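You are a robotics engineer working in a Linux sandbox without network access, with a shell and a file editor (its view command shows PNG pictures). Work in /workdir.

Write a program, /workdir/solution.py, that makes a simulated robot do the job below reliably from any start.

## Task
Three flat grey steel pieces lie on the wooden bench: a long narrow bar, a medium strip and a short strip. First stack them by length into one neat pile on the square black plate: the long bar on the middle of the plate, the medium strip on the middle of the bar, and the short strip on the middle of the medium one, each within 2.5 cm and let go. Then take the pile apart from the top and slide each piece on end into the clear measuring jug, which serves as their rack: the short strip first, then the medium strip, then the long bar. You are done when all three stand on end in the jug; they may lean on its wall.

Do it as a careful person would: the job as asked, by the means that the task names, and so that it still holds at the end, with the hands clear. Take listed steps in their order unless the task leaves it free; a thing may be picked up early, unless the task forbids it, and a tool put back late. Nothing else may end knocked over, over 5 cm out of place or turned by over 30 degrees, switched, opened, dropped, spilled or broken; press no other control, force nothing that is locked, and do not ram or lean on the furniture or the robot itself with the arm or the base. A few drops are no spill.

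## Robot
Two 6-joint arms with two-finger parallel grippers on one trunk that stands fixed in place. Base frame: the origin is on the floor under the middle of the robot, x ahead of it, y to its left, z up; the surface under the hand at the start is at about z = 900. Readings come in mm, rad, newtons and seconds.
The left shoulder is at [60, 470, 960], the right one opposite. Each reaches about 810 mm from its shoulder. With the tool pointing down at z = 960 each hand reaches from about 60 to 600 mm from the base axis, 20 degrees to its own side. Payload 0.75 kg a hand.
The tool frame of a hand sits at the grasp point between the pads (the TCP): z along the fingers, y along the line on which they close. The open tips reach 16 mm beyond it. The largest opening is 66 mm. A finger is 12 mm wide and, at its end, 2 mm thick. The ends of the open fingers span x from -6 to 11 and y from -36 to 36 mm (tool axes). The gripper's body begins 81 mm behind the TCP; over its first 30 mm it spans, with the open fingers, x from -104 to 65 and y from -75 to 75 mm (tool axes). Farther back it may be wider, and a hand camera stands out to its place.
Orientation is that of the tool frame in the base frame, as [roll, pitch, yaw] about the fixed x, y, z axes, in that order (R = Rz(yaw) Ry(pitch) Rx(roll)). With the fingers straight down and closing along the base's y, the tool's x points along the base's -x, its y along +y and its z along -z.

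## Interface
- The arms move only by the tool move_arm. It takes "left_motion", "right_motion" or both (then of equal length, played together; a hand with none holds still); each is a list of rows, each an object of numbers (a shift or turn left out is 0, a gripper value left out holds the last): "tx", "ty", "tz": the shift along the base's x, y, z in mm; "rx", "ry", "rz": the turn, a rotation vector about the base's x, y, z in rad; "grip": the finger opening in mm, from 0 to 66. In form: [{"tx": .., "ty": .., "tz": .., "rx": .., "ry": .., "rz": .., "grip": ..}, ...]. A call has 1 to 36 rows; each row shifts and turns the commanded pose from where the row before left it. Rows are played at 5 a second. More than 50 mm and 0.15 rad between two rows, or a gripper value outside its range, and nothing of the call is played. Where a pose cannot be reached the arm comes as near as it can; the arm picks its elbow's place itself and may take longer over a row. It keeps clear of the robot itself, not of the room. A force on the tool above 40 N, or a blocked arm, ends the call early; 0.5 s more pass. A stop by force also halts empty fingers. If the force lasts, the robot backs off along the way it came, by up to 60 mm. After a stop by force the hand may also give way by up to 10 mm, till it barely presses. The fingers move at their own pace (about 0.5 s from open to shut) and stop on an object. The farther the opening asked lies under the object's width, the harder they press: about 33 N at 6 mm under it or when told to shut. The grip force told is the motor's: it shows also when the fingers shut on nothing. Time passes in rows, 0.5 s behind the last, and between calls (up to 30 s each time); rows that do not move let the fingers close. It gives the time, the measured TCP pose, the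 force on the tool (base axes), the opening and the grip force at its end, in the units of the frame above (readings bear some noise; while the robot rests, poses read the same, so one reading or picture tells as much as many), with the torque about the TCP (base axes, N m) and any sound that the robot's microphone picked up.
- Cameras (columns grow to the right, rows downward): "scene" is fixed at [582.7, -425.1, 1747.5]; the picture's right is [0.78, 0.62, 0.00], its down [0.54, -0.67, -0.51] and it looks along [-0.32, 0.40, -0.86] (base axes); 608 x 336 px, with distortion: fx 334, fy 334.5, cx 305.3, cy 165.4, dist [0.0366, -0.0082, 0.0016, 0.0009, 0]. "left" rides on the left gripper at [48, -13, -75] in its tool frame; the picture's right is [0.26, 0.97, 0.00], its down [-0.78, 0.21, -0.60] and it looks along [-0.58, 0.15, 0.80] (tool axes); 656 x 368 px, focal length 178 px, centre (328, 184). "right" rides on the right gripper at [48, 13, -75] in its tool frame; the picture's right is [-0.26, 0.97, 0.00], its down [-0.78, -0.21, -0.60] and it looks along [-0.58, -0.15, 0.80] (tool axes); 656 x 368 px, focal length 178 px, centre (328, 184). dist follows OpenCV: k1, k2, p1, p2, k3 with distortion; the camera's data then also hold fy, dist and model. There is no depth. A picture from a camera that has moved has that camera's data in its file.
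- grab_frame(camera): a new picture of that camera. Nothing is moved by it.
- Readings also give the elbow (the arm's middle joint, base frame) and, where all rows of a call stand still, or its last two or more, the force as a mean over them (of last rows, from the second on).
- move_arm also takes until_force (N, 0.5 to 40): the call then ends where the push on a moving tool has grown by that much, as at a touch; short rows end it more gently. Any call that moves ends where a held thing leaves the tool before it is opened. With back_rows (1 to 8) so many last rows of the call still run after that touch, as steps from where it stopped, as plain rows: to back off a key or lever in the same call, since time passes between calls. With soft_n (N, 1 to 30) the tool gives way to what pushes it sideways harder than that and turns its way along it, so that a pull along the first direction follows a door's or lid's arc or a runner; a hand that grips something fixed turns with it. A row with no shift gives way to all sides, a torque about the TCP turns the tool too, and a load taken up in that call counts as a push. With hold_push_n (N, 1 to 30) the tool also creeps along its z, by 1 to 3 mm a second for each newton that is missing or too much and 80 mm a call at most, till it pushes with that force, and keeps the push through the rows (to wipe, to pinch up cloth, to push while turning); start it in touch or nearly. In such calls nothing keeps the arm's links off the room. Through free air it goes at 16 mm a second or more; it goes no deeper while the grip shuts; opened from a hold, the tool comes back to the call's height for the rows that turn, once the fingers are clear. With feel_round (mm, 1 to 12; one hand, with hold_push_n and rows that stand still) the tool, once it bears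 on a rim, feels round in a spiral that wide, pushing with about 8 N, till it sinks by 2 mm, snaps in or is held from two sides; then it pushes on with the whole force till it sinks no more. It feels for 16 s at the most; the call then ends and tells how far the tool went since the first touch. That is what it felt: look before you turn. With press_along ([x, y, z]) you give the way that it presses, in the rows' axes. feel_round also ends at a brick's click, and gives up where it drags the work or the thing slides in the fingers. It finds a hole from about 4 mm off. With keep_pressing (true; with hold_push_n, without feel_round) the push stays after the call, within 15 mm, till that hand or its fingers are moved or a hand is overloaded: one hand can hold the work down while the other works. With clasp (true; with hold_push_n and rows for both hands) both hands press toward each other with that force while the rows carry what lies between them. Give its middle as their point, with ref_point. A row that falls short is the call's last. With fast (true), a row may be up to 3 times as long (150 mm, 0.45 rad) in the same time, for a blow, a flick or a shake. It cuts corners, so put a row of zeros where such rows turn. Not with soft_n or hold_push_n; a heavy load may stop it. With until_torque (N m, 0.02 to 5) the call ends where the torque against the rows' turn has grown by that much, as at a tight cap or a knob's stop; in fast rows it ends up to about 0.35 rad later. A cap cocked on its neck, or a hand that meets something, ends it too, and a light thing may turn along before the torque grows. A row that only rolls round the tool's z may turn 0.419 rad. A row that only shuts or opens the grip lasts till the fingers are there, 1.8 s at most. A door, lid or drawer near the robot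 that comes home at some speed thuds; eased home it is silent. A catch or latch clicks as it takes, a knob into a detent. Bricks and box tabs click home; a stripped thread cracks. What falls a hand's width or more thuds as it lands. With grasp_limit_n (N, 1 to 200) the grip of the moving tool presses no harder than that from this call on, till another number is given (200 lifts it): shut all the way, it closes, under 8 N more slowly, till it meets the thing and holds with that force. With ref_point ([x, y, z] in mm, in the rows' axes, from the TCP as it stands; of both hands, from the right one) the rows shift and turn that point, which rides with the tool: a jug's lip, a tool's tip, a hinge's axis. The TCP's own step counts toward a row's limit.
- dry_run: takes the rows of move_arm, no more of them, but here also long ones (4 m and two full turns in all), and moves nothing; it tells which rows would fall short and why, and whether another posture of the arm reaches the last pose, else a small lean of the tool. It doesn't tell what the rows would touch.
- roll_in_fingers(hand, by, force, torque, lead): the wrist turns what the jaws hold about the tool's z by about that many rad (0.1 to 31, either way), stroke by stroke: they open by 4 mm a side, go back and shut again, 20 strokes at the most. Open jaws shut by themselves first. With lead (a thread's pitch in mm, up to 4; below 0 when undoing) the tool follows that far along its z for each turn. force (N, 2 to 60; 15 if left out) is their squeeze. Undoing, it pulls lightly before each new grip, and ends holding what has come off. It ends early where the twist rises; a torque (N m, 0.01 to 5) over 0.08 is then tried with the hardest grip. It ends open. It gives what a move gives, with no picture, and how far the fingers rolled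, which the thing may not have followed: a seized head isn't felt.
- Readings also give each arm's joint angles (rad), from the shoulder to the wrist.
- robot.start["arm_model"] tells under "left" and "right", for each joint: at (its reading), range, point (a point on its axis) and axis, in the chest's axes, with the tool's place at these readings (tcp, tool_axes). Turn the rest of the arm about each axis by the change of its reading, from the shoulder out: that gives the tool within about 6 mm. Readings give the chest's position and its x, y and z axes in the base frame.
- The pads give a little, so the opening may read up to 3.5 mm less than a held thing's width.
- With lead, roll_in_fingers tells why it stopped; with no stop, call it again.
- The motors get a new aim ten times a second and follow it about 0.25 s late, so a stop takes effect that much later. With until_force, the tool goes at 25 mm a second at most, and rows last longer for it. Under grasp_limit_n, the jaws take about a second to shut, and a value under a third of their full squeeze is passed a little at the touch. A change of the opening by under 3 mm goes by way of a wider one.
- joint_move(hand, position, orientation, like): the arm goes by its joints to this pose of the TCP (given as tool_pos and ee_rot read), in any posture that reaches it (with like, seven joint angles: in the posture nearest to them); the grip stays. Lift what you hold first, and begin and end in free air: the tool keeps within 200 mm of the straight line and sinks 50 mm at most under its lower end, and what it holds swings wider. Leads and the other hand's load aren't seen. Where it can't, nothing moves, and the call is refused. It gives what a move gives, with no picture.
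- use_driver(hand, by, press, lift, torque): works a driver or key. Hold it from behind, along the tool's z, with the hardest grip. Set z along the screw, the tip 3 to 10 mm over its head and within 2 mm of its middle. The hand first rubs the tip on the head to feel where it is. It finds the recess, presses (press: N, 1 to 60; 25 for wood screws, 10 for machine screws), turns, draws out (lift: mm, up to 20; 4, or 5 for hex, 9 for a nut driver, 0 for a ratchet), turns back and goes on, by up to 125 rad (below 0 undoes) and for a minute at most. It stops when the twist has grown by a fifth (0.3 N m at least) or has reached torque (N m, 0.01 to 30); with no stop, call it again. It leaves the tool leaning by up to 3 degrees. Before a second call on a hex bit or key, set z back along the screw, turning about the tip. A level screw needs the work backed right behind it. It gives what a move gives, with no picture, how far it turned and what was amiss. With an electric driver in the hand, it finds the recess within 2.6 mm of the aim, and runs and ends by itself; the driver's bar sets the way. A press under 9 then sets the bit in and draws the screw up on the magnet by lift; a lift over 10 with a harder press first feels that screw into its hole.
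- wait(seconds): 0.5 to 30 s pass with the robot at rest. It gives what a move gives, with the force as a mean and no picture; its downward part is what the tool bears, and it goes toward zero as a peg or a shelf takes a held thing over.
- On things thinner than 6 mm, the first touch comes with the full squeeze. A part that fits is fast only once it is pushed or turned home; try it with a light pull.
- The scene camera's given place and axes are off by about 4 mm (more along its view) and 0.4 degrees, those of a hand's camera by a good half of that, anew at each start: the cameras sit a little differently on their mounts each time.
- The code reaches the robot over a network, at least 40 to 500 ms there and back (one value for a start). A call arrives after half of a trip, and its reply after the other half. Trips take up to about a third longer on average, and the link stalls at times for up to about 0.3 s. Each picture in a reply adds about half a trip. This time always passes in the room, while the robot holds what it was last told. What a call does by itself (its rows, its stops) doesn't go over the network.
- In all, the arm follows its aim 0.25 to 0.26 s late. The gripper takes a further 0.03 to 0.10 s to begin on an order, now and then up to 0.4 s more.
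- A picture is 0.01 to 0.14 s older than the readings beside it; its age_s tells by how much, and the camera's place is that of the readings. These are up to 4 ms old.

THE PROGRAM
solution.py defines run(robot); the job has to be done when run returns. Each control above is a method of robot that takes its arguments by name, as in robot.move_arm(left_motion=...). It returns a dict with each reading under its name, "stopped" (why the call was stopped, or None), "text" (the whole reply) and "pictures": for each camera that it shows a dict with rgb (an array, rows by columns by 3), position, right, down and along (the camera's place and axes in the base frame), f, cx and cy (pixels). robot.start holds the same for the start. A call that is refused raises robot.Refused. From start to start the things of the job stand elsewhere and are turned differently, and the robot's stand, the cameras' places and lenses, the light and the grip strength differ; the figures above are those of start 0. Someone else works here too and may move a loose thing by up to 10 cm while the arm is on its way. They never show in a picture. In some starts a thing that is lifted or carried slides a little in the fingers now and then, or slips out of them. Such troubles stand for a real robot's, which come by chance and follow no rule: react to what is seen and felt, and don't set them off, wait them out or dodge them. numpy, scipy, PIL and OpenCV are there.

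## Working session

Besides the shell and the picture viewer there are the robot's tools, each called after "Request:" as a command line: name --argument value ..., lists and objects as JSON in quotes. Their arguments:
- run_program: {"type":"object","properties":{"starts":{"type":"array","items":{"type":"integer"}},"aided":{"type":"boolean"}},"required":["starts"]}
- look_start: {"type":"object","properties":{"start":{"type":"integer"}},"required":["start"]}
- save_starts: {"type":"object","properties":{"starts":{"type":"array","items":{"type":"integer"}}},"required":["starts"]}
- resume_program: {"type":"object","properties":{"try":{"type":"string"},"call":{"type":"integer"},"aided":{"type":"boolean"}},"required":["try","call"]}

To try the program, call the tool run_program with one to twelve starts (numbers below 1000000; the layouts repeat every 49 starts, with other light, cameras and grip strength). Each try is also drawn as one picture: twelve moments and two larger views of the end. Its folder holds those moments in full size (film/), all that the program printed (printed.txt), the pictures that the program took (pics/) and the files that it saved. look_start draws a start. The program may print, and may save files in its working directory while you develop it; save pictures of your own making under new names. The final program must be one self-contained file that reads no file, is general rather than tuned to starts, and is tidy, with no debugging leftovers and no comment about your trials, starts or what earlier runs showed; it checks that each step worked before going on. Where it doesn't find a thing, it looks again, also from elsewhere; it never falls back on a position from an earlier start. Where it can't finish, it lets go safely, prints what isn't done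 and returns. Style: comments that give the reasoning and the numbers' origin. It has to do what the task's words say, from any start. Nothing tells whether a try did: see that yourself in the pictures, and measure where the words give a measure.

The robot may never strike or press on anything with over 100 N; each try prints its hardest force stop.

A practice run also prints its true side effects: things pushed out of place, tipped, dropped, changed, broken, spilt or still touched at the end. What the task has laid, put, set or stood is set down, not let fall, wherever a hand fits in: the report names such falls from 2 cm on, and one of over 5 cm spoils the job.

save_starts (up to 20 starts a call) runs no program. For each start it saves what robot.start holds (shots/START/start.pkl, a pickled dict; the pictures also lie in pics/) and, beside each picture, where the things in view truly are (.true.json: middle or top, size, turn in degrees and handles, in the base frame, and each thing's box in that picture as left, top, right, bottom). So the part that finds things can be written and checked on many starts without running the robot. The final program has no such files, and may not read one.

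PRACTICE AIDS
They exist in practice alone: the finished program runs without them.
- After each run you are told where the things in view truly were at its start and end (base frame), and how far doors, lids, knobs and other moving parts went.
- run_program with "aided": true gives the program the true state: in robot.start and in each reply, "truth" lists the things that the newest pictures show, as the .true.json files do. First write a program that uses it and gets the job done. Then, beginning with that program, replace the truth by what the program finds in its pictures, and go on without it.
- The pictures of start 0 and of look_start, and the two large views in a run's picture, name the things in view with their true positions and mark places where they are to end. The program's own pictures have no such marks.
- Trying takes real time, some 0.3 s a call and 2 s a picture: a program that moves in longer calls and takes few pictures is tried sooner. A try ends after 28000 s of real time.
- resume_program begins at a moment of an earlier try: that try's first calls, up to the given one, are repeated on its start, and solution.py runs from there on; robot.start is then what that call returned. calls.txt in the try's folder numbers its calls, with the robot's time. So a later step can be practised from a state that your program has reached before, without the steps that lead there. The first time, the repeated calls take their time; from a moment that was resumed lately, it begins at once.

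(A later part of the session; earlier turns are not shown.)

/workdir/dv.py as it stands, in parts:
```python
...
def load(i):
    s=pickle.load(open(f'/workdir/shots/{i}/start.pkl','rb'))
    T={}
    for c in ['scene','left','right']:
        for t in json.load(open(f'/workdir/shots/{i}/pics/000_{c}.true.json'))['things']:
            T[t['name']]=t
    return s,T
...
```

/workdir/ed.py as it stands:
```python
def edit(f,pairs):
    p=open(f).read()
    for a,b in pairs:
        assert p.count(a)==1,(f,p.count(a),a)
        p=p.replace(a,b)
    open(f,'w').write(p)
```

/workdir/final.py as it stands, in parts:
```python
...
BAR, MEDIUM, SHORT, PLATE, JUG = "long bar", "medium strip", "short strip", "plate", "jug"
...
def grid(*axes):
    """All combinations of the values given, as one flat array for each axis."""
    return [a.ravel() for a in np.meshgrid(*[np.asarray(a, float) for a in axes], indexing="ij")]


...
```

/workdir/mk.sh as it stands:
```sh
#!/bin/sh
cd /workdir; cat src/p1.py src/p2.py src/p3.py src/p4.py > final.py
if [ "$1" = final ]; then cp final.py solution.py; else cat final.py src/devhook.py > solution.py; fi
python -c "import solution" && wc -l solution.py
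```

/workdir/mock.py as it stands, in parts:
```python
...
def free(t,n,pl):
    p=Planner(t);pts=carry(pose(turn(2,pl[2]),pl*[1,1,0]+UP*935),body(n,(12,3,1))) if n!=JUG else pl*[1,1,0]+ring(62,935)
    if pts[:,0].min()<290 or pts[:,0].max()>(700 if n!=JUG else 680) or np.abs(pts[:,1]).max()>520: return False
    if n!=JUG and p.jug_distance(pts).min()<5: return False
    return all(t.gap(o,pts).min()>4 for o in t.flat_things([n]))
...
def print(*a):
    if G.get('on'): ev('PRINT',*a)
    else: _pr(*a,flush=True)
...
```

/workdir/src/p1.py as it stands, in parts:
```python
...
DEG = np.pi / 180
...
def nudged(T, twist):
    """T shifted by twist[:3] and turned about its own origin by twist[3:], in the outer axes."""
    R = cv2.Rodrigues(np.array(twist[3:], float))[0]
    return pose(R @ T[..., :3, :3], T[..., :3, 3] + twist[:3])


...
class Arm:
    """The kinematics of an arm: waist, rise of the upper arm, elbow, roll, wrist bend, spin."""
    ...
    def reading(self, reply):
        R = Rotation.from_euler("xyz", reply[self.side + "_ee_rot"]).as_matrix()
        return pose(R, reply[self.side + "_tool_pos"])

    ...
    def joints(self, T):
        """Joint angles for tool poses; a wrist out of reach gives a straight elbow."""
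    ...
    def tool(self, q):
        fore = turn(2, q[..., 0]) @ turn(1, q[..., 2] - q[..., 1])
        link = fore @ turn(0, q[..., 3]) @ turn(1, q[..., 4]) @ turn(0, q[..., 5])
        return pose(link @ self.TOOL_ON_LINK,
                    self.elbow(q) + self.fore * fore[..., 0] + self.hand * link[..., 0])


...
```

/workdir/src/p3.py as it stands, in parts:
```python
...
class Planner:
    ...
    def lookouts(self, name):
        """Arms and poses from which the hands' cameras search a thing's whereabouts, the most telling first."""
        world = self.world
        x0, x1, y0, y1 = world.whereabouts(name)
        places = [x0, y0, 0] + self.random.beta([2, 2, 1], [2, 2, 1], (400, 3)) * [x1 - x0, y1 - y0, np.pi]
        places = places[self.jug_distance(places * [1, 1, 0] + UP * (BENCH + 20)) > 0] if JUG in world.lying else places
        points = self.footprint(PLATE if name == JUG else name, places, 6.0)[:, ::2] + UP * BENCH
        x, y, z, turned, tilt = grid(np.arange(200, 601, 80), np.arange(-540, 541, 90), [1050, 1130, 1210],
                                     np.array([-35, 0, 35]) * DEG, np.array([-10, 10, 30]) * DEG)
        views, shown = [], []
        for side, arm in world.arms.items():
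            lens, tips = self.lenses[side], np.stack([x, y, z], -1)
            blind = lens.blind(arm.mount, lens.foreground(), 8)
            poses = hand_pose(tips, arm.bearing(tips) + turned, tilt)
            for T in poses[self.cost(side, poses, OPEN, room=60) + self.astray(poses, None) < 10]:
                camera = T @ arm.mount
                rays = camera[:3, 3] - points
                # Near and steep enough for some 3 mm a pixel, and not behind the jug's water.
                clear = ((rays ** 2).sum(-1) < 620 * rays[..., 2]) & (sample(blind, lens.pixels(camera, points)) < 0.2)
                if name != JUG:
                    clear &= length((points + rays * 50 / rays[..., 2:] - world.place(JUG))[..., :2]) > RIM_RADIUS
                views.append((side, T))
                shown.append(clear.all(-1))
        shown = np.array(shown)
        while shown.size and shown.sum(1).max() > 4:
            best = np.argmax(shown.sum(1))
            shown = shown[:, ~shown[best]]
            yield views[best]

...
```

```bash
cd /workdir; export OMP_NUM_THREADS=1; cat > e14.py <<'E'
from ed import edit
edit('src/p3.py',[
('''        x, y, z, turned, tilt = grid(np.arange(200, 601, 80), np.arange(-540, 541, 90), [1050, 1130, 1210],
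''','''        heights = [1130, 1210] if name == JUG else [1050, 1130, 1210]  # over a jug whose place is in doubt
        x, y, z, turned, tilt = grid(np.arange(200, 601, 80), np.arange(-540, 541, 90), heights,
'''),])
E
python e14.py; sed -i 's/Planner(t)/Planner(t,{})/g' mock.py; ./mk.sh; cat lg.sh cl.py; grep -v "look#" runs/020_start17/log.txt | cut -c1-190
```

```text
2201 solution.py
#!/bin/sh
# lg.sh RUN from to : log lines between call numbers
awk -v a=$2 -v b=$3 '{n=substr($0,2,4)+0} n>=a && n<=b' runs/$1/log.txt | sed 's/np.float64//; s/pla\[.*H/H/; s/STOPPED stopped in \(row [0-9]*\).*/STOP \1/; s/  */ /g; s/\[ /[/g' | cut -c1-${4:-170}
import pickle,sys,numpy as np
np.set_printoptions(precision=1,suppress=True,linewidth=220)
L=pickle.load(open(sys.argv[1]+'/log.pkl','rb'));a,b=int(sys.argv[2]),int(sys.argv[3]);last={}
for i,(k,kw,r) in enumerate(L['calls']):
    h='left' if 'left_motion' in kw else 'right' if 'right_motion' in kw else None
    if h and a<=i+1<=b:
        rows=kw[h+'_motion'];d=np.array([[q.get(x,0) for x in('tx','ty','tz','rx','ry','rz')] for q in rows]).sum(0);p=np.array(r[h+'_tool_pos'])
        T={t['name']:t for t in r.get('truth') or []}
        print(i+1,h[0],len(rows),'cmd',d[:3],d[3:]*57.3,'got',p-last[h],'at',p,'F',r[h+'_contact_force'],'w',r[h+'_gripper_width'],rows[0].get('grip',''),*[(n[:5],T[n]['centre'],T[n].get('tilt')) for n in T if any(n.startswith(x) for x in sys.argv[4:])])
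    elif a<=i+1<=b: print(i+1,k,kw)
    for s in('left','right'):
        if s+'_tool_pos' in r: last[s]=np.array(r[s+'_tool_pos'])
[  0     0] take_stock 
[  3     7]   travel left [ 300.  560. 1180.] yt[-0. 20.] off [ 0.1 -0.2  0.5] room 118 el 83
[  6    12]   travel right [ 300. -560. 1180.] yt[-0. 20.] off [-0.1 -1.4  2.2] room 119 el 83
[ 10    23]   travel right [ 536. -362. 1073.] yt[14. 10.] off [ 1.1  0.1 -0.2] room 391 el 49
[ 14    28]   travel right [ 469. -141. 1107.] yt[21. 30.] off [-2.2  1.4 -0.1] room 225 el 52
[ 18    35]   travel right [ 300. -560. 1180.] yt[-0. 20.] off [ 0.5 -1.5 -0.5] room 712 el 82
[ 21    40]   travel left [ 561.  345. 1068.] yt[-16.  20.] off [-1.7  1.2  1.4] room 75 el 55
[ 25    48]   travel left [ 509.   24. 1052.] yt[-46.  50.] off [-0.3 -0.4 -1.4] room 63 el 57
[ 26    48] pick  right long bar 0.00 
[ 29    57]   travel left [ 300.  560. 1180.] yt[-0. 20.] off [ 2.7 -0.9  0.8] room 386 el 82
[ 32    64]   travel right [ 599. -250.  952.] yt[ 0. 40.] off [ 2.  -0.1  1.3] room 302 el 68
[ 36    68]   grip (np.float64(46.0),) -> 46.0
[ 45    76]   lower -> 1.9 off [1.2 1.1 1.9] el 65
[ 47    79]   grip (0, 200.0) -> 29.9
[ 49    82] put  right  ['plate']
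[ 52    86]   travel right [ 582. -119.  960.] yt[36. 40.] off [ 0.9 -1.1 -0.6] room 179 el 57 held err [-7.2 -5.5 -0.3] tilt 1 z [937.0, 952.0]
[ 63    97]   lower -> -0.2 off [-1.3 -0.5 -0. ] el 48 held err [-5.9 -5.1 -0.1] tilt 0 z [906.0, 916.0]
[ 63    97] let_go  right
[ 64    98]   grip (46,) -> 45.6
[ 67   102]   grip (66.0,) -> 65.6
[ 68   102] pick  right medium strip 0.00 
[ 71   107]   travel right [ 524. -346.  952.] yt[ 0. 40.] off [ 1.6  0.  -1.2] room 410 el 98
[ 74   110]   grip (np.float64(66.0),) -> 65.6
[ 82   118]   lower -> 2.6 off [1.3 1.3 2.5] el 94
[ 84   120]   grip (0, 200.0) -> 49.6
[ 86   123] put  right  ['plate', 'long bar']
[ 89   128]   travel right [ 583. -120.  971.] yt[36. 40.] off [ 1.4  1.2 -1.2] room 184 el 52 held err [-7.  -3.5  0.2] tilt 0 z [948.0, 957.0]
[100   139]   lower -> -0.2 off [ 0.4 -0.4 -0.5] el 45 held err [-5.8 -3.6 -0.5] tilt 0 z [916.0, 924.0]
[100   139] let_go  right
[101   140]   grip (66,) -> 65.5
[104   144]   grip (66.0,) -> 65.5
[105   144]   relay? short strip ['94.00', 'left', 'middle', '']
[105   144] pick  left short strip 0.00 
[108   157]   travel right [ 300. -560. 1180.] yt[-0. 20.] off [ 0.3 -0.3  1.5] room 711 el 83
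[111   163]   travel left [566. 319. 952.] yt[ 0. 40.] off [ 0.6 -1.  -0.9] room 27 el 86
[113   165]   grip (np.float64(66.0),) -> 65.9
[120   172]   lower -> 2.1 off [ 0.  -0.2  2.1] el 81
[122   174]   grip (0, 200.0) -> 49.9
[124   177] lay_down  left  
[124   177] put  left 
[128   187]   travel left [377. -10. 954.] yt[-0. 40.] off [-0.3 -1.9 -0.4] room 176 el 53 held err [-9.2 -1.9  0.1] tilt 0 z [933.0, 942.0]
[137   196]   lower -> 1.5 off [ 0.6 -1.1  1.5] el 52 held err [-8.3 -2.1  1.6] tilt 0 z [900.0, 908.0]
[137   196] let_go  left
[138   197]   grip (66,) -> 65.8
[141   201]   grip (66.0,) -> 65.8
[142   201] pick  right short strip 0.00 
[145   209]   travel left [ 300.  560. 1180.] yt[-0. 20.] off [-1.9 -0.3 -0.8] room 387 el 83
[148   217]   travel right [378. -11. 952.] yt[-0. 40.] off [-1.3  0.3  1. ] room 188 el 57
[152   220]   grip (np.float64(66.0),) -> 65.5
[160   228]   lower -> 2.8 off [-0.6  2.6  2.7] el 57
[162   230]   grip (0, 200.0) -> 49.8
[164   233] put  right  ['plate', 'long bar', 'medium strip']
[167   238]   travel right [ 587. -118.  978.] yt[35. 40.] off [1.8 0.5 2.1] room 191 el 49 held err [-8.7 -2.1  0.7] tilt 1 z [960.0, 969.0]
[179   252]   lower -> 0.1 off [1.1 0.8 0. ] el 42 held err [-8.  -3.4  0. ] tilt 0 z [924.0, 932.0]
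[179   252] let_go  right
[180   253]   grip (66,) -> 65.3
[183   257]   grip (66.0,) -> 65.8
[184   257] racking left -28
[184   257]   relay? short strip ['46.50', 'right', 'middle', '']
[184   257] pick  right short strip 0.00 
[185   264]   travel right [ 583. -120.  975.] yt[35. 45.] off [ 1.  -0.1  0.9] room 213 el 58
[187   266]   grip (6,) -> 6.0
[193   272]   lower -> 3.1 off [0.5 0.4 3.1] el 49
[195   275]   grip (np.float64(66.0),) -> 65.6
[202   282]   lower -> None off [-0.  -0.6 -0.1] el 50
[204   284]   grip (0, 200.0) -> 49.9
[206   287] lay_down  right  
[206   287] put  right 
[209   293]   travel right [347.  61. 954.] yt[30. 45.] off [-0.5 -1.7 -1.2] room 130 el 62 held err [-9.1 -3.8  0.5] tilt 1 z [930.0, 938.0]
[219   302]   lower -> 0.8 off [-0.1  0.9  1.1] el 55 held err [-8.1 -3.   1. ] tilt 0 z [900.0, 909.0]
[219   302] let_go  right
[220   304]   grip (66,) -> 65.9
[223   307]   grip (66.0,) -> 65.9
[224   307] racking left -28
[224   307] pick  left short strip -40.00
[228   318]   travel right [ 300. -560. 1180.] yt[-0. 20.] off [-0.2 -2.1  0.5] room 712 el 83
[232   326]   travel left [341.  57. 962.] yt[31. 10.] off [ 0.8 -0.1 -0.4] room 112 el 53
[236   330]   grip (np.float64(66.0),) -> 65.8
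[245   338]   lower -> 1.4 off [-0.2  0.   1.4] el 60
[247   342]   grip (0, 12.0) -> 49.9
[247   342] stand_up  left 0.72
[252   348]   gauge#30 ok tilt 56 swing 41->27.1 ahead 41->44.7 above -2.2 true hang 29 err [-7.1 -2.2  0.7]
[254   351]   travel left [ 383.   81. 1039.] yt[31. 70.] off [-0.9 -0.8 -0.7] room 98 el 57 held err [-9.4 -3.8  0.2] tilt 57 z [936.0, 1041.0]
[255   351]   gauge#31 ok tilt 70 swing 55->37.4 ahead 45->48.7 above -2.9 true hang 33 err [-6.5 -1.7 -1.8]
[256   353]   grip (0, 9.600000000000001) -> 50.1 held err [-1.1  0.6  1.4] tilt 65 z [929.0, 1041.0]
[257   353]   gauge#32 ok tilt 70 swing 55->44.8 ahead 49->48.0 above -3.5 true hang 25 err [-7.3 -2.4 -0.7]
[258   355]   grip (0,) -> 49.9 held err [-6.9 -2.4 -1.7] tilt 65 z [928.0, 1041.0]
[258   355] slide_in  left -0.49
[261   362]   travel left [ 573.  200. 1194.] yt[-28.  55.] off [ 0.5 -0.1  2.3] room 32 el 49 held err [-5.5 -3.5 -1.5] tilt 80 z [1078.0, 1197.0]
[263   362]   gauge#34 ok tilt 55 swing 45->45.1 ahead 48->45.9 above -4.2 true hang 10 err [-6.9 -3.4  1.4]
[286   386]   lower -> 4.6 off [-0.3  0.5  4.5] el 39 held err [-7.1 -3.9  0.3] tilt 101 z [907.0, 1027.0]
[287   388]   grip (56,) -> 56.0
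[290   393] check_rack  left short strip
[291   395]   grip (66.0,) -> 66.0
[294   402]   travel left [ 300.  560. 1180.] yt[-0. 20.] off [ 0.6  0.3 -1. ] room 386 el 82
[295   402]   relay? medium strip ['42.44', 'right', 'middle', '']
[295   402] pick  right medium strip 0.00 
[298   415]   travel right [ 584. -121.  971.] yt[35. 40.] off [ 1.1 -1.9  0.9] room 215 el 53
[301   418]   grip (6,) -> 4.9
[308   425]   lower -> 1.7 off [0.4 1.3 1.6] el 43
[310   428]   grip (np.float64(66.0),) -> 66.1
[316   434]   lower -> None off [ 0.7 -2.   0.2] el 44
[318   436]   grip (0, 200.0) -> 49.7
[319   438] STOPPED stopped in row 4 (right hand): the force on the tool passed its limit at 40 N (the reading
[321   443] STOPPED stopped in row 10 (right hand): the force on the tool passed its limit at 40 N (the readin
[323   447] STOPPED stopped in row 10 (right hand): the force on the tool passed its limit at 40 N (the readin
[325   452] STOPPED stopped in row 9 (right hand): the force on the tool passed its limit at 40 N (the reading
[327   455]   grip (0, 14.0) -> 49.6 held err [-3.8 -5.7  0.6] tilt 0 z [916.0, 924.0]
[330   458]   lower -> 2.4 off [0.7 0.  2.3] el 49 held err [-3.  -5.7  0.3] tilt 0 z [916.0, 924.0]
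[330   458] let_go  right
[331   459]   grip (66,) -> 65.9
[334   463]   grip (66.0,) -> 65.9
[335   463] PRINT Trying again: the right arm is blocked.
[335   463] free_hands 
[336   465]   grip (66.0,) -> 66.0
[337   466]   grip (66.0,) -> 65.9
[337   466] take_stock 
[340   473]   travel right [ 300. -560. 1180.] yt[-0. 20.] off [ 1.  -0.4  0.1] room 711 el 83
[341   473]   relay? medium strip ['29.81', 'right', 'middle', '']
[341   473] pick  right medium strip 0.00 
[344   485]   travel right [ 567. -134.  973.] yt[35. 35.] off [2.  2.  1.9] room 222 el 52
[348   489]   grip (6,) -> 5.4
[357   498]   lower -> 1.9 off [1.7 0.9 1.6] el 46
[359   501]   grip (np.float64(66.0),) -> 65.8
[366   508]   lower -> None off [ 1.4 -1.1  0.3] el 47
[368   510]   grip (0, 200.0) -> 49.8
[370   513] lay_down  right  
[370   513] put  right 
[373   519]   travel right [366.  26. 957.] yt[60. 35.] off [-0.4  0.8 -0.2] room 126 el 66 held err [-9.4 -3.7  1.5] tilt 1 z [935.0, 944.0]
[387   532]   lower -> 0.2 off [1.1 1.5 0. ] el 61 held err [-8.9 -1.3  0. ] tilt 0 z [900.0, 908.0]
[387   532] let_go  right
[388   534]   grip (66,) -> 65.7
[391   537]   grip (66.0,) -> 65.7
[392   537] pick  left medium strip -47.00
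[396   547]   travel right [ 300. -560. 1180.] yt[-0. 20.] off [ 0.3 -0.2  0.9] room 711 el 84
[399   554]   travel left [408.  96. 962.] yt[-120.   10.] off [ 0.7 -1.2  0.4] room 44 el 51
[401   556]   grip (np.float64(66.0),) -> 66.0
[410   565]   lower -> 1.1 off [ 0.9 -0.7  1.2] el 56
[412   568]   grip (0, 14.0) -> 49.9
[412   568] stand_up  left 0.84
[418   574]   gauge#46 ok tilt 63 swing 48->41.6 ahead 47->50.2 above -4.0 true hang 22 err [-7.4 -2.8  2.7]
[419   576]   grip (0,) -> 49.8 held err [-6.9 -1.2  2.4] tilt 68 z [928.0, 1071.0]
[419   576] slide_in  left -0.49
[422   583]   travel left [ 572.  201. 1211.] yt[-28.  52.] off [ 0.2 -2.1  1.1] room 30 el 38 held err [-6.2 -0.5  3. ] tilt 80 z [1073.0, 1222.0]
[424   583]   gauge#48 ok tilt 52 swing 42->41.7 ahead 50->51.3 above -4.5 true hang 10 err [-6.  -1.3  1.4]
[449   610]   lower -> 5.6 off [-0.4  1.   5.9] el 25 held err [ 2.4 -5.6 -2.9] tilt 111 z [915.0, 1058.0]
[450   612]   grip (56,) -> 55.6
[453   618] check_rack  left medium strip
[454   620]   grip (66.0,) -> 65.6
[457   626]   travel left [ 300.  560. 1180.] yt[-0. 20.] off [-1.5  1.3  2. ] room 389 el 82
[458   626]   relay? long bar ['41.87', 'right', 'middle', '']
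[458   626] pick  right long bar 0.00 
[461   640]   travel right [ 584. -118.  961.] yt[36. 40.] off [ 0.8  0.5 -1.5] room 208 el 53
[463   642]   grip (6,) -> 6.2
[470   648]   lower -> 2.5 off [1.5 0.1 2.5] el 44
[472   651]   grip (np.float64(46.0),) -> 45.9
[480   659]   lower -> None off [-0.6 -0.2  0.4] el 44
[482   661]   grip (0, 200.0) -> 29.8
[483   663] STOPPED stopped in row 4 (right hand): the force on the tool passed its limit at 40 N (the reading
[485   668] STOPPED stopped in row 10 (right hand): the force on the tool passed its limit at 40 N (the readin
[487   672] STOPPED stopped in row 10 (right hand): the force on the tool passed its limit at 40 N (the readin
[489   677] STOPPED stopped in row 10 (right hand): the force on the tool passed its limit at 40 N (the readin
[491   680]   grip (0, 15.0) -> 29.9 held err [-3.2 -3.1  0.3] tilt 1 z [906.0, 916.0]
[494   683]   lower -> 2.8 off [0.1 0.3 2.8] el 50 held err [-3.9 -2.3  0.3] tilt 0 z [906.0, 916.0]
[494   683] let_go  right
[495   684]   grip (46,) -> 45.6
[498   688]   grip (66.0,) -> 65.7
[499   688] PRINT Trying again: the right arm is blocked.
[499   688] free_hands 
[500   690]   grip (66.0,) -> 65.6
[501   690]   grip (66.0,) -> 65.7
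[501   690] take_stock 
[504   698]   travel right [ 300. -560. 1180.] yt[-0. 20.] off [ 0.  -0.4  0.6] room 709 el 83
[505   698]   relay? long bar ['31.40', 'right', 'middle', '']
[505   698] pick  right long bar 0.00 
[508   711]   travel right [ 567. -126.  963.] yt[36. 35.] off [-1.   0.6 -0.3] room 211 el 53
[510   713]   grip (6,) -> 6.4
[518   720]   lower -> 2.4 off [1.8 0.1 2.4] el 45
[521   724]   grip (np.float64(46.0),) -> 45.4
[530   734]   lower -> None off [-0.   0.3 -0.3] el 45
[532   736]   grip (0, 200.0) -> 29.9
[533   738] STOPPED stopped in row 4 (right hand): the force on the tool passed its limit at 40 N (the reading
[536   744] STOPPED stopped in row 3 (right hand): the force on the tool passed its limit at 40 N (the reading
[538   747] STOPPED stopped in row 4 (right hand): the force on the tool passed its limit at 40 N (the reading
[541   752] STOPPED stopped in row 2 (right hand): the force on the tool passed its limit at 40 N (the reading
[543   755] STOPPED stopped in row 2 (right hand): the force on the tool passed its limit at 40 N (the reading
[545   758] STOPPED stopped in row 2 (right hand): the force on the tool passed its limit at 40 N (the reading
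[548   762] STOPPED stopped in row 1 (right hand): the force on the tool passed its limit at 40 N (the reading
[550   766] STOPPED stopped in row 3 (right hand): the force on the tool passed its limit at 40 N (the reading
[552   769] STOPPED stopped in row 2 (right hand): the force on the tool passed its limit at 40 N (the reading
[555   773] STOPPED stopped in row 1 (right hand): the force on the tool passed its limit at 40 N (the reading
[558   778] STOPPED stopped in row 2 (right hand): the force on the tool passed its limit at 40 N (the reading
[561   782] STOPPED stopped in row 1 (right hand): the force on the tool passed its limit at 40 N (the reading
[565   788] STOPPED stopped in row 1 (right hand): the force on the tool passed its limit at 40 N (the reading
[568   792] lay_down  right  
[568   792] put  right 
[572   798]   travel right [410.  -8. 958.] yt[90. 35.] off [-0.1  0.1 -1.2] room 111 el 56 held err [-10.1   0.3   1.7] tilt 4 z [927.0, 952.0]
[581   806]   lower -> 0.3 off [-0.8  1.1  0.3] el 53 held err [-8.8  1.2  0.3] tilt 0 z [900.0, 910.0]
[581   806] let_go  right
[582   807]   grip (46,) -> 46.0
[585   811]   grip (66.0,) -> 65.9
[586   811] pick  left long bar -55.00
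[590   820]   travel right [ 300. -560. 1180.] yt[-0. 20.] off [-0.3  1.2  1. ] room 708 el 84
[593   828]   travel left [412.  80. 962.] yt[-90.  10.] off [-0.3 -0.  -0.7] room 63 el 52
[595   830]   grip (np.float64(46.0),) -> 45.7
[603   838]   lower -> 0.6 off [1.6 0.2 0.5] el 55
[605   841]   grip (0, 15.0) -> 29.8
[605   841] stand_up  left 0.96
[611   848]   gauge#60 ok tilt 70 swing 55->49.7 ahead 55->55.2 above -4.4 true hang 19 err [-6.3 -3.9  4.1]
[612   850]   grip (0,) -> 29.9 held err [-6.1 -2.6  3.7] tilt 71 z [931.0, 1142.0]
[612   850] slide_in  left -0.49
[615   858]   travel left [ 565.  206. 1249.] yt[-28.  60.] off [ 2.7 -1.4  0.7] room 21 el 43 held err [-5.5 -2.   4.2] tilt 81 z [1071.0, 1290.0]
[617   858]   gauge#62 ok tilt 60 swing 50->50.6 ahead 55->54.5 above -3.8 true hang 9 err [-5.7 -2.1  5.4]
[651   892]   lower -> -0.9 off [-1.1  0.7 -0.8] el 44 held err [ 2.5 -6.6  1.5] tilt 106 z [904.0, 1119.0]
[652   894]   grip (50,) -> 50.1
[655   900] check_rack  left long bar
[656   902]   grip (66.0,) -> 66.0
[659   908]   travel left [ 300.  560. 1180.] yt[-0. 20.] off [ 0.3 -1.8  0.3] room 385 el 82
[660   908] PRINT Done: the pile was built, and all three pieces stand in the jug.
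[660   908] free_hands 
[661   910]   grip (66.0,) -> 66.0
[662   911]   grip (66.0,) -> 65.9
```

```bash
cd /workdir; export OMP_NUM_THREADS=1; cat > t20.py <<'E'
import sys,pickle
exec(open('src/p1.py').read());np.set_printoptions(precision=1,suppress=True,linewidth=220)
L=pickle.load(open('runs/'+sys.argv[1]+'/log.pkl','rb'));A={h:Arm(h,L['start']) for h in('left','right')};h=sys.argv[2];arm=A[h];a,b=int(sys.argv[3]),int(sys.argv[4]);q0=None
for i,(k,kw,r) in enumerate(L['calls']):
    if h+'_tool_pos' not in r: continue
    T=arm.reading(r);q=arm.joints(T)
    if a<=i+1<=b:
        rows=kw.get(h+'_motion',[]);print(i+1,k[:4],len(rows),'pos',T[:3,3],'q',q/DEG,'dq',(q-q0)*1000,'F',r[h+'_contact_force'],(r['stopped'] or '')[:12],(r['stopped'] or '')[85:330] if '-t' in sys.argv else '')
        if '-r' in sys.argv:
            U=arm.tool(q0)
            for x in rows:
                V=nudged(U,np.array([x.get(c,0) for c in('tx','ty','tz','rx','ry','rz')]));print('        ',(V-U)[:3,3],(arm.joints(V)-arm.joints(U))[:3]*1000);U=V
    q0=q
E
python t20.py 020_start17 right 316 330 -r -t| cut -c1-420 | head -90
```

```text
316 move 1 pos [615.4 -95.5 930.5] q [34.2 34.9 44.  -0.8 43.  -3.9] dq [ -6.  -14.1 -17.7  -2.8   1.1  -4.2] F [-22.6, -14.8, 0.1]  
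         [ 6.7 -1.1 -1.1] [ -4.4 -15.3 -18.7]
318 move 1 pos [616.9 -95.2 930.3] q [34.2 34.6 43.4 -1.2 43.1 -3.3] dq [  0.5  -6.2 -10.3  -6.6   3.3  10.7] F [-19.3, -11.4, -1.3]  
         [0. 0. 0.] [0. 0. 0.]
319 move 4 pos [ 599.8 -108.   932.6] q [34.2 39.1 50.7 -1.5 42.  -3.2] dq [ -0.6  79.5 126.7  -5.  -20.4   1.3] F [-10.2, -7.5, -3.0] stopped in r adings are from after the stop); the commanded pose is now the measured one
         [-3.7 -2.6 30.6] [-0.1 64.8 31.6]
         [-4.3 -3.   5.2] [-0.2 26.4 29.9]
         [-5.6 -4.   6.7] [-0.2 33.3 36.4]
         [-5.6 -4.   6.7] [-0.3 32.3 33.8]
320 wait 0 pos [ 600.  -107.9  932.6] q [34.2 39.1 50.6 -1.6 42.  -3.2] dq [ 0.3 -0.9 -1.6 -1.8  0.6  1.5] F [-13.3, -9.8, -2.2]  
321 move 10 pos [ 597.8 -107.5  931.1] q [34.2 38.7 49.6 -1.1 43.8 -3.2] dq [  0.8  -7.2 -16.7   8.6  31.3  -0.8] F [-21.5, -15.6, -6.5] stopped in r eadings are from after the stop); the commanded pose is now the measured one
         [ 1.5  2.  25.1] [ -0.1  25.2 -28. ]
         [ 1.5  2.  25.1] [ -0.1  20.3 -36.2]
         [  2.    1.  -24.5] [ -0.  -36.7   7. ]
         [  2.    1.  -24.5] [ -0.1 -40.8  -0.8]
         [-2.  -1.1 24.6] [-0.1 41.2  0.9]
         [-2.  -1.1 24.6] [-0.1 37.  -7. ]
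         [ -1.3  -1.6 -42. ] [ -0.1 -44.4  42.8]
         [-2.2 -1.2 24. ] [-0.1 40.2  0.3]
         [-2.2 -1.2 24. ] [-0.1 36.3 -7. ]
         [ -1.1  -1.4 -40.8] [ -0.1 -43.7  40.8]
322 wait 0 pos [ 597.8 -107.5  931.2] q [34.2 38.7 49.6 -1.1 43.8 -3.2] dq [ 0.   0.1 -0.2  0.   0.3 -0. ] F [-20.3, -13.6, -6.9]  
323 move 10 pos [ 598.1 -106.6  931.4] q [34.2 38.4 48.9 -0.9 44.5 -3.2] dq [  0.2  -5.6 -12.6   3.5  11.3   0.6] F [-22.3, -15.6, -5.9] stopped in r eadings are from after the stop); the commanded pose is now the measured one
         [ 3.4  1.8 24. ] [ -0.4  24.9 -20.6]
         [ 3.4  1.8 24. ] [ -0.4  20.6 -27.5]
         [  1.3   0.9 -22.6] [ -0.  -33.3   6.7]
         [  1.3   0.9 -22.6] [ -0.1 -36.8   0.2]
         [-2.1 -1.  24.6] [-0.1 41.2  0.9]
         [-2.1 -1.  24.6] [-0.1 37.  -7. ]
         [ -1.3  -1.6 -42. ] [ -0.1 -44.4  42.8]
         [-2.2 -1.2 24. ] [-0.1 40.2  0.3]
         [-2.2 -1.2 24. ] [-0.1 36.3 -7. ]
         [ -1.1  -1.4 -40.8] [ -0.1 -43.7  40.8]
324 wait 0 pos [ 598.1 -106.4  931.6] q [34.2 38.3 48.6 -0.8 44.7 -3.2] dq [-0.2 -1.6 -4.4  2.1  4.9 -0.9] F [-20.0, -14.0, -5.5]  
325 move 9 pos [ 599.  -107.6  931. ] q [34.2 38.4 49.1 -1.1 44.2 -3.3] dq [ -1.1   2.    7.6  -6.  -10.2  -2. ] F [-19.8, -14.7, -5.5] stopped in r adings are from after the stop); the commanded pose is now the measured one
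         [ 4.3  2.  22.5] [ -0.4  24.5 -13. ]
         [ 4.3  2.  22.5] [ -0.4  20.7 -18.7]
         [  0.5   0.3 -42.6] [ -0.1 -62.8   7.4]
         [-2.1 -1.  24.6] [-0.1 41.2  0.9]
         [-2.1 -1.  24.6] [-0.1 37.  -7. ]
         [ -1.3  -1.6 -42. ] [ -0.1 -44.4  42.7]
         [-2.2 -1.2 24. ] [-0.1 40.2  0.3]
         [-2.2 -1.2 24. ] [-0.1 36.3 -6.9]
         [ -1.1  -1.4 -40.8] [ -0.1 -43.8  40.8]
326 wait 0 pos [ 598.6 -107.5  931.2] q [34.1 38.4 48.9 -0.6 44.4 -3.6] dq [-1.7 -0.2 -2.2 10.   4.5 -4.5] F [-22.2, -13.5, -6.3]  
327 move 1 pos [ 598.6 -107.5  931.1] q [34.1 38.4 49.  -0.6 44.4 -3.6] dq [ 0.  -0.1  0.2 -0.  -0.3  0. ] F [-6.3, -4.3, -1.3]  
         [0. 0. 0.] [0. 0. 0.]
328 move 1 pos [ 599.5 -107.2  930.8] q [34.1 38.4 49.2 -0.8 43.8 -3.4] dq [  0.3   0.1   4.   -3.4 -11.    3.9] F [9.7, 6.4, 7.3]  
         [-2.9 -1.6 -9.1] [-0.  -3.3 19. ]
329 move 1 pos [ 599.4 -107.3  930.8] q [34.1 38.4 49.2 -0.6 43.7 -3.6] dq [-0.5  0.6  1.1  2.1 -0.5 -3.5] F [18.1, 13.2, 7.9]  
         [-2.1 -0.9 -3.4] [-0.3 -2.6  0.9]
330 move 1 pos [ 599.3 -107.4  930.8] q [34.1 38.5 49.3 -0.8 43.7 -3.4] dq [ 0.7  0.7  1.3 -3.5 -0.7  3.1] F [12.5, 7.6, 2.6]  
         [0.  0.  3.8] [ 0.   3.  -7.3]
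```

```bash
cd /workdir; export OMP_NUM_THREADS=1; python t20.py 020_start17 right 366 373 -r | head -24| cut -c1-200;  python t20.py 020_start17 right 530 572 | grep -v wait | cut -c1-200; python t20.py 020_start17 right 63 67;  python t20.py 020_start17 right 179 182; python t20.py 020_start17 left 448 456; python - <<'E'
import pickle
L=pickle.load(open('/workdir/runs/020_start17/log.pkl','rb'));print(L['calls'][320][2]['text']);print(L['calls'][320][1].keys())
E
```

```text
366 move 1 pos [ 599.7 -111.2  931.5] q [34.1 37.6 46.9 -2.  47.4 -2.6] dq [  0.7  -6.5  -6.2 -21.   -8.5  25.3] F [-12.9, -9.7, 0.8]  
         [ 2.3  2.7 -0. ] [ 5.7 -6.4 -6.4]
368 move 1 pos [ 600.  -110.   931.7] q [34.2 37.6 46.8 -2.1 47.2 -2.5] dq [ 1.6 -1.3 -1.4 -1.6 -3.8  1.8] F [-7.3, -4.6, 4.0]  
         [0. 0. 0.] [0. 0. 0.]
369 move 4 pos [ 583.  -121.4  946.9] q [34.2 42.3 51.9 -2.  48.1 -2.5] dq [-0.1 83.  88.8  1.7 17.4 -0.2] F [24.9, 18.3, -5.4]  
         [-5.4 -4.1 28.5] [-0.6 66.3 33.9]
         [-3.7 -3.1  5.6] [-0.8 23.4 22.2]
         [-4.8 -4.   7.3] [-1.1 29.7 27. ]
         [-4.8 -4.   7.3] [-1.1 28.9 25.1]
370 move 2 pos [ 579.2 -125.6  969.2] q [34.  45.3 53.3 -1.9 48.3 -2.7] dq [-2.5 51.8 24.4  1.7  2.2 -3.9] F [24.5, 16.4, -6.1]  
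         [-1.5 -2.8 17.8] [-1.6 41.6 24.1]
         [-3.5 -2.4  2.4] [-0.1 13.2 11.5]
371 move 3 pos [555.8 -99.9 964.9] q [37.1 46.1 55.5 -1.4 46.9 -3.1] dq [ 53.2  14.4  39.    9.4 -24.2  -6.5] F [25.3, 19.4, -2.8]  
         [-7.9 12.3  0.2] [20.7  3.4  8.3]
         [-7.3  8.4 -0.9] [17.5  3.8  9.3]
         [-8.4  9.2 -1. ] [19.6  4.2 10.4]
372 move 9 pos [418.9   8.5 954.8] q [53.2 49.8 63.7 -0.3 42.9 -5.1] dq [281.3  65.  142.1  19.7 -70.4 -35.1] F [17.2, 23.3, -4.9]  
         [-9.7  9.   0. ] [22.7  4.   3.7]
         [-11.5  13.3  -0.4] [26.8  6.4 15. ]
         [-14.7  13.7  -1.6] [32.   7.2 17.6]
         [-16.1  14.   -1.7] [34.1  7.6 18.6]
         [-17.1  13.8  -1.8] [35.1  7.8 19. ]
         [-18.   13.4  -1.8] [36.2  7.9 19.4]
         [-17.4  12.   -1.7] [34.1  7.4 18.2]
530 move 1 pos [ 599.5 -102.4  920.7] q [34.5 35.7 45.4 -0.9 47.4 -4. ] dq [  2.4   3.8  13.9   0.7 -16.8   3. ] F [19.3, 12.3, 7.7]  
532 move 1 pos [ 599.1 -102.2  921. ] q [34.5 35.7 45.3 -0.9 47.5 -3.9] dq [ 0.4  0.4 -0.7  0.8  2.3  1.4] F [2.3, 2.0, 0.2]  
533 move 4 pos [ 581.8 -116.3  923.4] q [34.3 39.9 51.5 -0.9 47.7 -4.3] dq [ -2.8  71.9 108.4  -0.3   3.2  -6.8] F [0.4, -1.4, -1.2] stopped in r 
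535 move 10 pos [ 580.3 -114.5  921.5] q [34.5 39.6 51.4 -0.8 47.9 -3.9] dq [ 3.7 -1.4  1.  -4.2  0.7  7.6] F [21.2, 14.5, -3.4]  
536 move 3 pos [ 578.6 -116.2  921.6] q [34.5 39.8 51.4 -0.9 48.7 -4. ] dq [-0.1  2.4  0.  -2.3 14.2 -1. ] F [-12.8, -9.3, -4.0] stopped in r 
538 move 5 pos [ 578.1 -116.9  921.7] q [34.5 40.  51.9 -0.9 48.4 -4. ] dq [-0.6  4.6  8.7  0.5 -6.  -0.7] F [-5.6, -4.7, -2.2] stopped in r 
540 move 4 pos [ 575.3 -119.3  921.8] q [34.5 40.5 52.4 -0.9 48.9 -3.6] dq [ 0.3  8.2 10.7 -4.5  8.7 10.5] F [27.2, 18.8, -4.8]  
541 move 2 pos [ 575.4 -119.2  924.9] q [34.5 40.8 52.5 -0.9 48.8 -3.7] dq [ 0.1  5.8  1.9 -0.2 -2.1 -0.4] F [4.6, 4.0, 0.4] stopped in r 
543 move 2 pos [ 574.3 -119.4  922.3] q [34.4 40.6 52.6 -0.6 49.1 -4.1] dq [ -1.2   0.4   1.6   8.3   3.  -10.2] F [-4.3, -2.0, -1.2] stopped in r 
545 move 2 pos [ 574.5 -121.4  922.4] q [34.3 40.9 53.1 -0.7 48.7 -3.7] dq [-1.5  4.2  4.2 -5.2  4.1  9.8] F [-10.0, -7.2, -3.9] stopped in r 
547 move 2 pos [ 574.4 -115.5  926.9] q [34.9 40.9 52.4 -1.2 48.6 -3.7] dq [  9.6  -0.4 -12.1  -7.8  -2.    0.2] F [11.4, 6.6, -18.5]  
548 move 1 pos [ 576.5 -118.3  928.6] q [34.4 41.  52.3 -0.5 48.6 -3.9] dq [-8.6  2.1 -1.5 12.7  1.4 -3.6] F [-2.3, -2.7, -2.9] stopped in r 
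550 move 3 pos [ 575.8 -118.6  927.8] q [34.5 41.  52.4 -0.8 48.7 -3.9] dq [ 1.5  0.8  1.3 -5.8  0.9 -1. ] F [-4.1, -2.2, -1.4] stopped in r 
552 move 2 pos [ 575.  -119.2  925.6] q [34.5 41.  52.9 -0.9 48.5 -3.7] dq [ 0.6 -0.5  3.5 -2.1 -1.   3.5] F [-4.3, -2.5, -1.8] stopped in r 
554 move 2 pos [ 577.5 -117.6  929.9] q [34.5 41.  52.3 -0.9 48.3 -3.8] dq [  0.2  -1.1 -21.3  -1.8  -3.    0.7] F [12.9, 8.5, -18.9]  
555 move 1 pos [ 576.6 -118.5  930.6] q [34.5 41.1 52.2 -1.  48.9 -3.8] dq [-0.2  1.3 -2.4 -0.4 10.7 -0.4] F [-13.4, -9.3, -4.5] stopped in r 
557 move 3 pos [ 574.7 -118.5  930. ] q [34.5 41.4 52.8 -0.5 48.6 -3.9] dq [-0.4  5.8  8.6  8.1 -1.2 -0.5] F [21.5, 14.2, -2.9]  
558 move 2 pos [ 576.6 -120.3  933. ] q [34.3 41.6 52.7 -0.8 48.6 -4.1] dq [-2.8  3.7 -1.7 -5.6 -0.3 -3.7] F [-12.6, -7.2, -5.3] stopped in r 
560 move 2 pos [ 574.5 -118.4  934.4] q [34.6 41.6 52.3 -1.1 49.4 -3.7] dq [  5.8   0.1 -16.   -5.4  21.2   8.1] F [9.6, 5.4, -19.0]  
561 move 1 pos [ 576.4 -118.   936.1] q [34.4 41.7 52.3 -0.5 48.8 -4.2] dq [ -3.7   1.3   0.4  10.2 -10.8  -9.2] F [0.4, -0.7, -1.1] stopped in r 
563 move 3 pos [ 573.8 -119.9  932.7] q [34.5 42.  53.4 -1.1 48.4 -3.2] dq [  2.6   7.7  20.5 -11.1  -7.8  17.2] F [20.8, 13.2, -3.1]  
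564 move 2 pos [ 579.  -114.5  946.8] q [34.5 42.1 51.6 -0.5 48.4 -4.3] dq [ -0.1   1.8 -32.6  10.6   0.1 -19.3] F [17.3, 12.9, -20.0]  
565 move 1 pos [ 578.2 -117.   945.2] q [34.4 42.1 51.5 -0.6 49.1 -4.3] dq [-2.3 -0.7 -0.4 -1.1 12.7 -0.2] F [-20.8, -15.1, -8.7] stopped in r 
567 move 2 pos [ 575.3 -119.4  936.5] q [34.5 42.3 53.4 -1.  47.9 -3.5] dq [  1.    3.5  32.5  -6.9 -18.7  14.5] F [17.7, 11.1, -0.6]  
568 move 2 pos [ 579.  -115.5  960.7] q [34.4 43.2 51.1 -0.3 49.2 -4.5] dq [ -0.7  16.2 -41.1  10.8  23.2 -17.3] F [1.7, 1.9, -16.5]  
569 move 3 pos [551.2 -88.3 964.7] q [ 36.5  45.   53.5   5.4  48.5 -15.1] dq [  37.2   30.1   41.6  100.6  -12.7 -185. ] F [25.3, 18.8, -4.5]  
570 move 5 pos [465.8 -31.6 956.5] q [ 41.4  46.4  57.1  22.1  53.6 -45.6] dq [  84.9   24.4   64.1  290.1   88.7 -532.8] F [18.4, 15.7, -7.0]  
571 move 4 pos [418.3  -2.4 965.6] q [ 45.   46.2  55.2  26.8  59.5 -58. ] dq [  61.9   -3.4  -33.6   83.4  103.5 -216.6] F [-18.0, -18.1, -9.4]  
572 move 1 pos [418.4  -3.2 948.3] q [ 45.   45.   56.2  26.8  58.5 -58.8] dq [  0.6 -20.7  16.9  -0.7 -18.2 -13.3] F [2.8, 2.4, 2.2]  
63 move 1 pos [607.5 -95.4 920.3] q [34.4 36.1 48.2 -0.3 39.9 -4.6] dq [-0.6  0.1 -5.2  2.4 16.4 -3.2] F [-12.1, -7.1, -3.8]  
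64 move 1 pos [607.2 -95.4 920.4] q [34.5 36.2 48.2 -0.3 40.  -4.4] dq [ 0.4  0.4 -0.  -0.6  1.8  4.6] F [-4.0, -0.1, 0.5]  
65 move 4 pos [ 589.5 -108.9  944.7] q [34.3 42.4 54.6  0.2 40.2 -4.8] dq [ -3.7 108.8 111.    9.8   4.3  -7.6] F [20.3, 15.7, -1.1]  
66 move 2 pos [ 585.  -113.3  955. ] q [34.3 44.4 56.2 -0.7 40.3 -4.5] dq [  1.7  35.3  29.3 -16.9   0.7   5.8] F [22.5, 14.5, -2.1]  
67 move 1 pos [ 584.1 -113.8  954.4] q [34.4 44.5 56.5 -1.  40.3 -4.1] dq [ 1.2  2.   4.3 -4.9  0.7  6. ] F [22.9, 14.0, 0.0]  
179 move 1 pos [620.  -94.4 938.4] q [34.  34.5 41.8 -0.7 44.  -3.7] dq [-0.5  1.1  0.7  3.   3.5 -2.8] F [14.5, 9.6, 3.6]  
180 move 1 pos [620.8 -97.7 937.7] q [33.8 34.6 42.  -1.  44.2 -2.4] dq [-3.7  1.8  3.7 -4.8  3.1 22.2] F [15.0, 9.2, 5.2]  
181 move 4 pos [ 602.7 -108.3  957.8] q [33.9 40.1 47.8 -0.8 45.  -3.1] dq [  1.1  97.  101.4   3.9  13.2 -12.4] F [22.5, 17.3, -0.6]  
182 move 2 pos [ 594.1 -115.6  969. ] q [33.8 43.5 51.9 -0.9 43.9 -2.3] dq [ -1.7  59.2  70.3  -1.4 -19.5  13.7] F [24.1, 16.7, 0.4]  
448 move 1 pos [ 621.7  183.1 1044.3] q [-26.7  40.3  29.3  -1.2  69.9   2.1] dq [ -0.2  -4.1 -12.5  -2.2  18.5   2.9] F [-16.0, 12.9, -2.8]  
449 move 1 pos [ 621.3  182.8 1044.6] q [-26.7  38.4  25.2  -1.3  73.6   2.2] dq [ -0.  -34.3 -71.9  -1.9  63.7   1.5] F [-21.6, 15.1, -9.5]  
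450 move 1 pos [ 620.5  183.2 1044.5] q [-26.7  38.4  25.2  -1.1  73.8   2.1] dq [-0.8  1.1  1.   2.7  4.  -1.5] F [-14.8, 7.1, -8.0]  
451 move 8 pos [ 610.5  177.1 1048. ] q [-27.4  43.7  34.9  -2.1  66.7   1.2] dq [ -11.3   92.2  169.   -16.6 -123.8  -16. ] F [27.8, -14.1, 8.5]  
452 move 6 pos [ 599.8  189.3 1118.6] q [-27.   51.7  37.9  -1.6  64.1   2.3] dq [  6.9 140.3  51.8   8.9 -46.5  19.2] F [25.6, -13.1, 11.6]  
453 move 6 pos [ 591.3  197.1 1159.8] q [-26.7  56.4  39.7  -1.5  61.8   1.8] dq [  4.4  82.   31.8   2.2 -39.   -9.1] F [23.5, -13.1, 12.7]  
454 move 1 pos [ 591.3  196.8 1160.4] q [-26.8  56.5  39.8  -1.3  61.7   1.6] dq [-1.4  1.2  1.3  3.3 -3.2 -2.6] F [6.8, -3.4, 6.0]  
455 move 3 pos [ 574.1  220.5 1161.4] q [-26.5  66.1  56.4   2.2  50.2  -2.7] dq [   6.2  168.2  289.6   61.1 -200.9  -75.7] F [18.8, -9.4, 8.3]  
456 move 14 pos [ 338.4  519.3 1183.5] q [ 13.  104.1  82.6  -4.1  88.5   8.3] dq [ 688.2  662.9  457.5 -110.7  668.6  191.3] F [2.9, -0.4, -6.6]  
clock: 442.8
left_tool_pos: [305.3, 559.5, 1176.2]
left_ee_rot: [-3.126, 0.32, 3.128]
left_contact_force: [1.6, 2.1, 2.2]
left_wrist_torque: [-0.06, 0.06, -0.03]
left_gripper_width: 66.0
left_finger_force: 0.1
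left_joint angles: [-0.473, -0.44, 0.0, 1.639, 0.162, 1.667, -0.454]
left_elbow: [-7.8, 438.0, 1257.0]
right_tool_pos: [597.8, -107.5, 931.1]
right_ee_rot: [-3.079, 0.613, -2.459]
right_contact_force: [-21.5, -15.6, -6.5]
right_wrist_torque: [0.32, -0.36, 0.08]
right_gripper_width: 49.7
right_finger_force: 21.1
right_joint angles: [0.597, 0.7, 0.0, 1.063, -0.019, 0.764, -0.056]
right_elbow: [257.3, -333.0, 1149.8]
right joints allow a turn about the tool's z of: [3.142, -2.967]
chest position: [-0.0, -0.1, 959.9]
chest axes: [[1.0, 0.0, -0.0001], [0.0, 1.0, 0.0], [0.0001, 0.0, 1.0]]
stops so far: 2, the hardest at 40 N
stopped in row 10 (right hand): the force on the tool passed its limit at 40 N (the readings are from after the stop); the commanded pose is now the measured one
dict_keys(['right_motion'])
```

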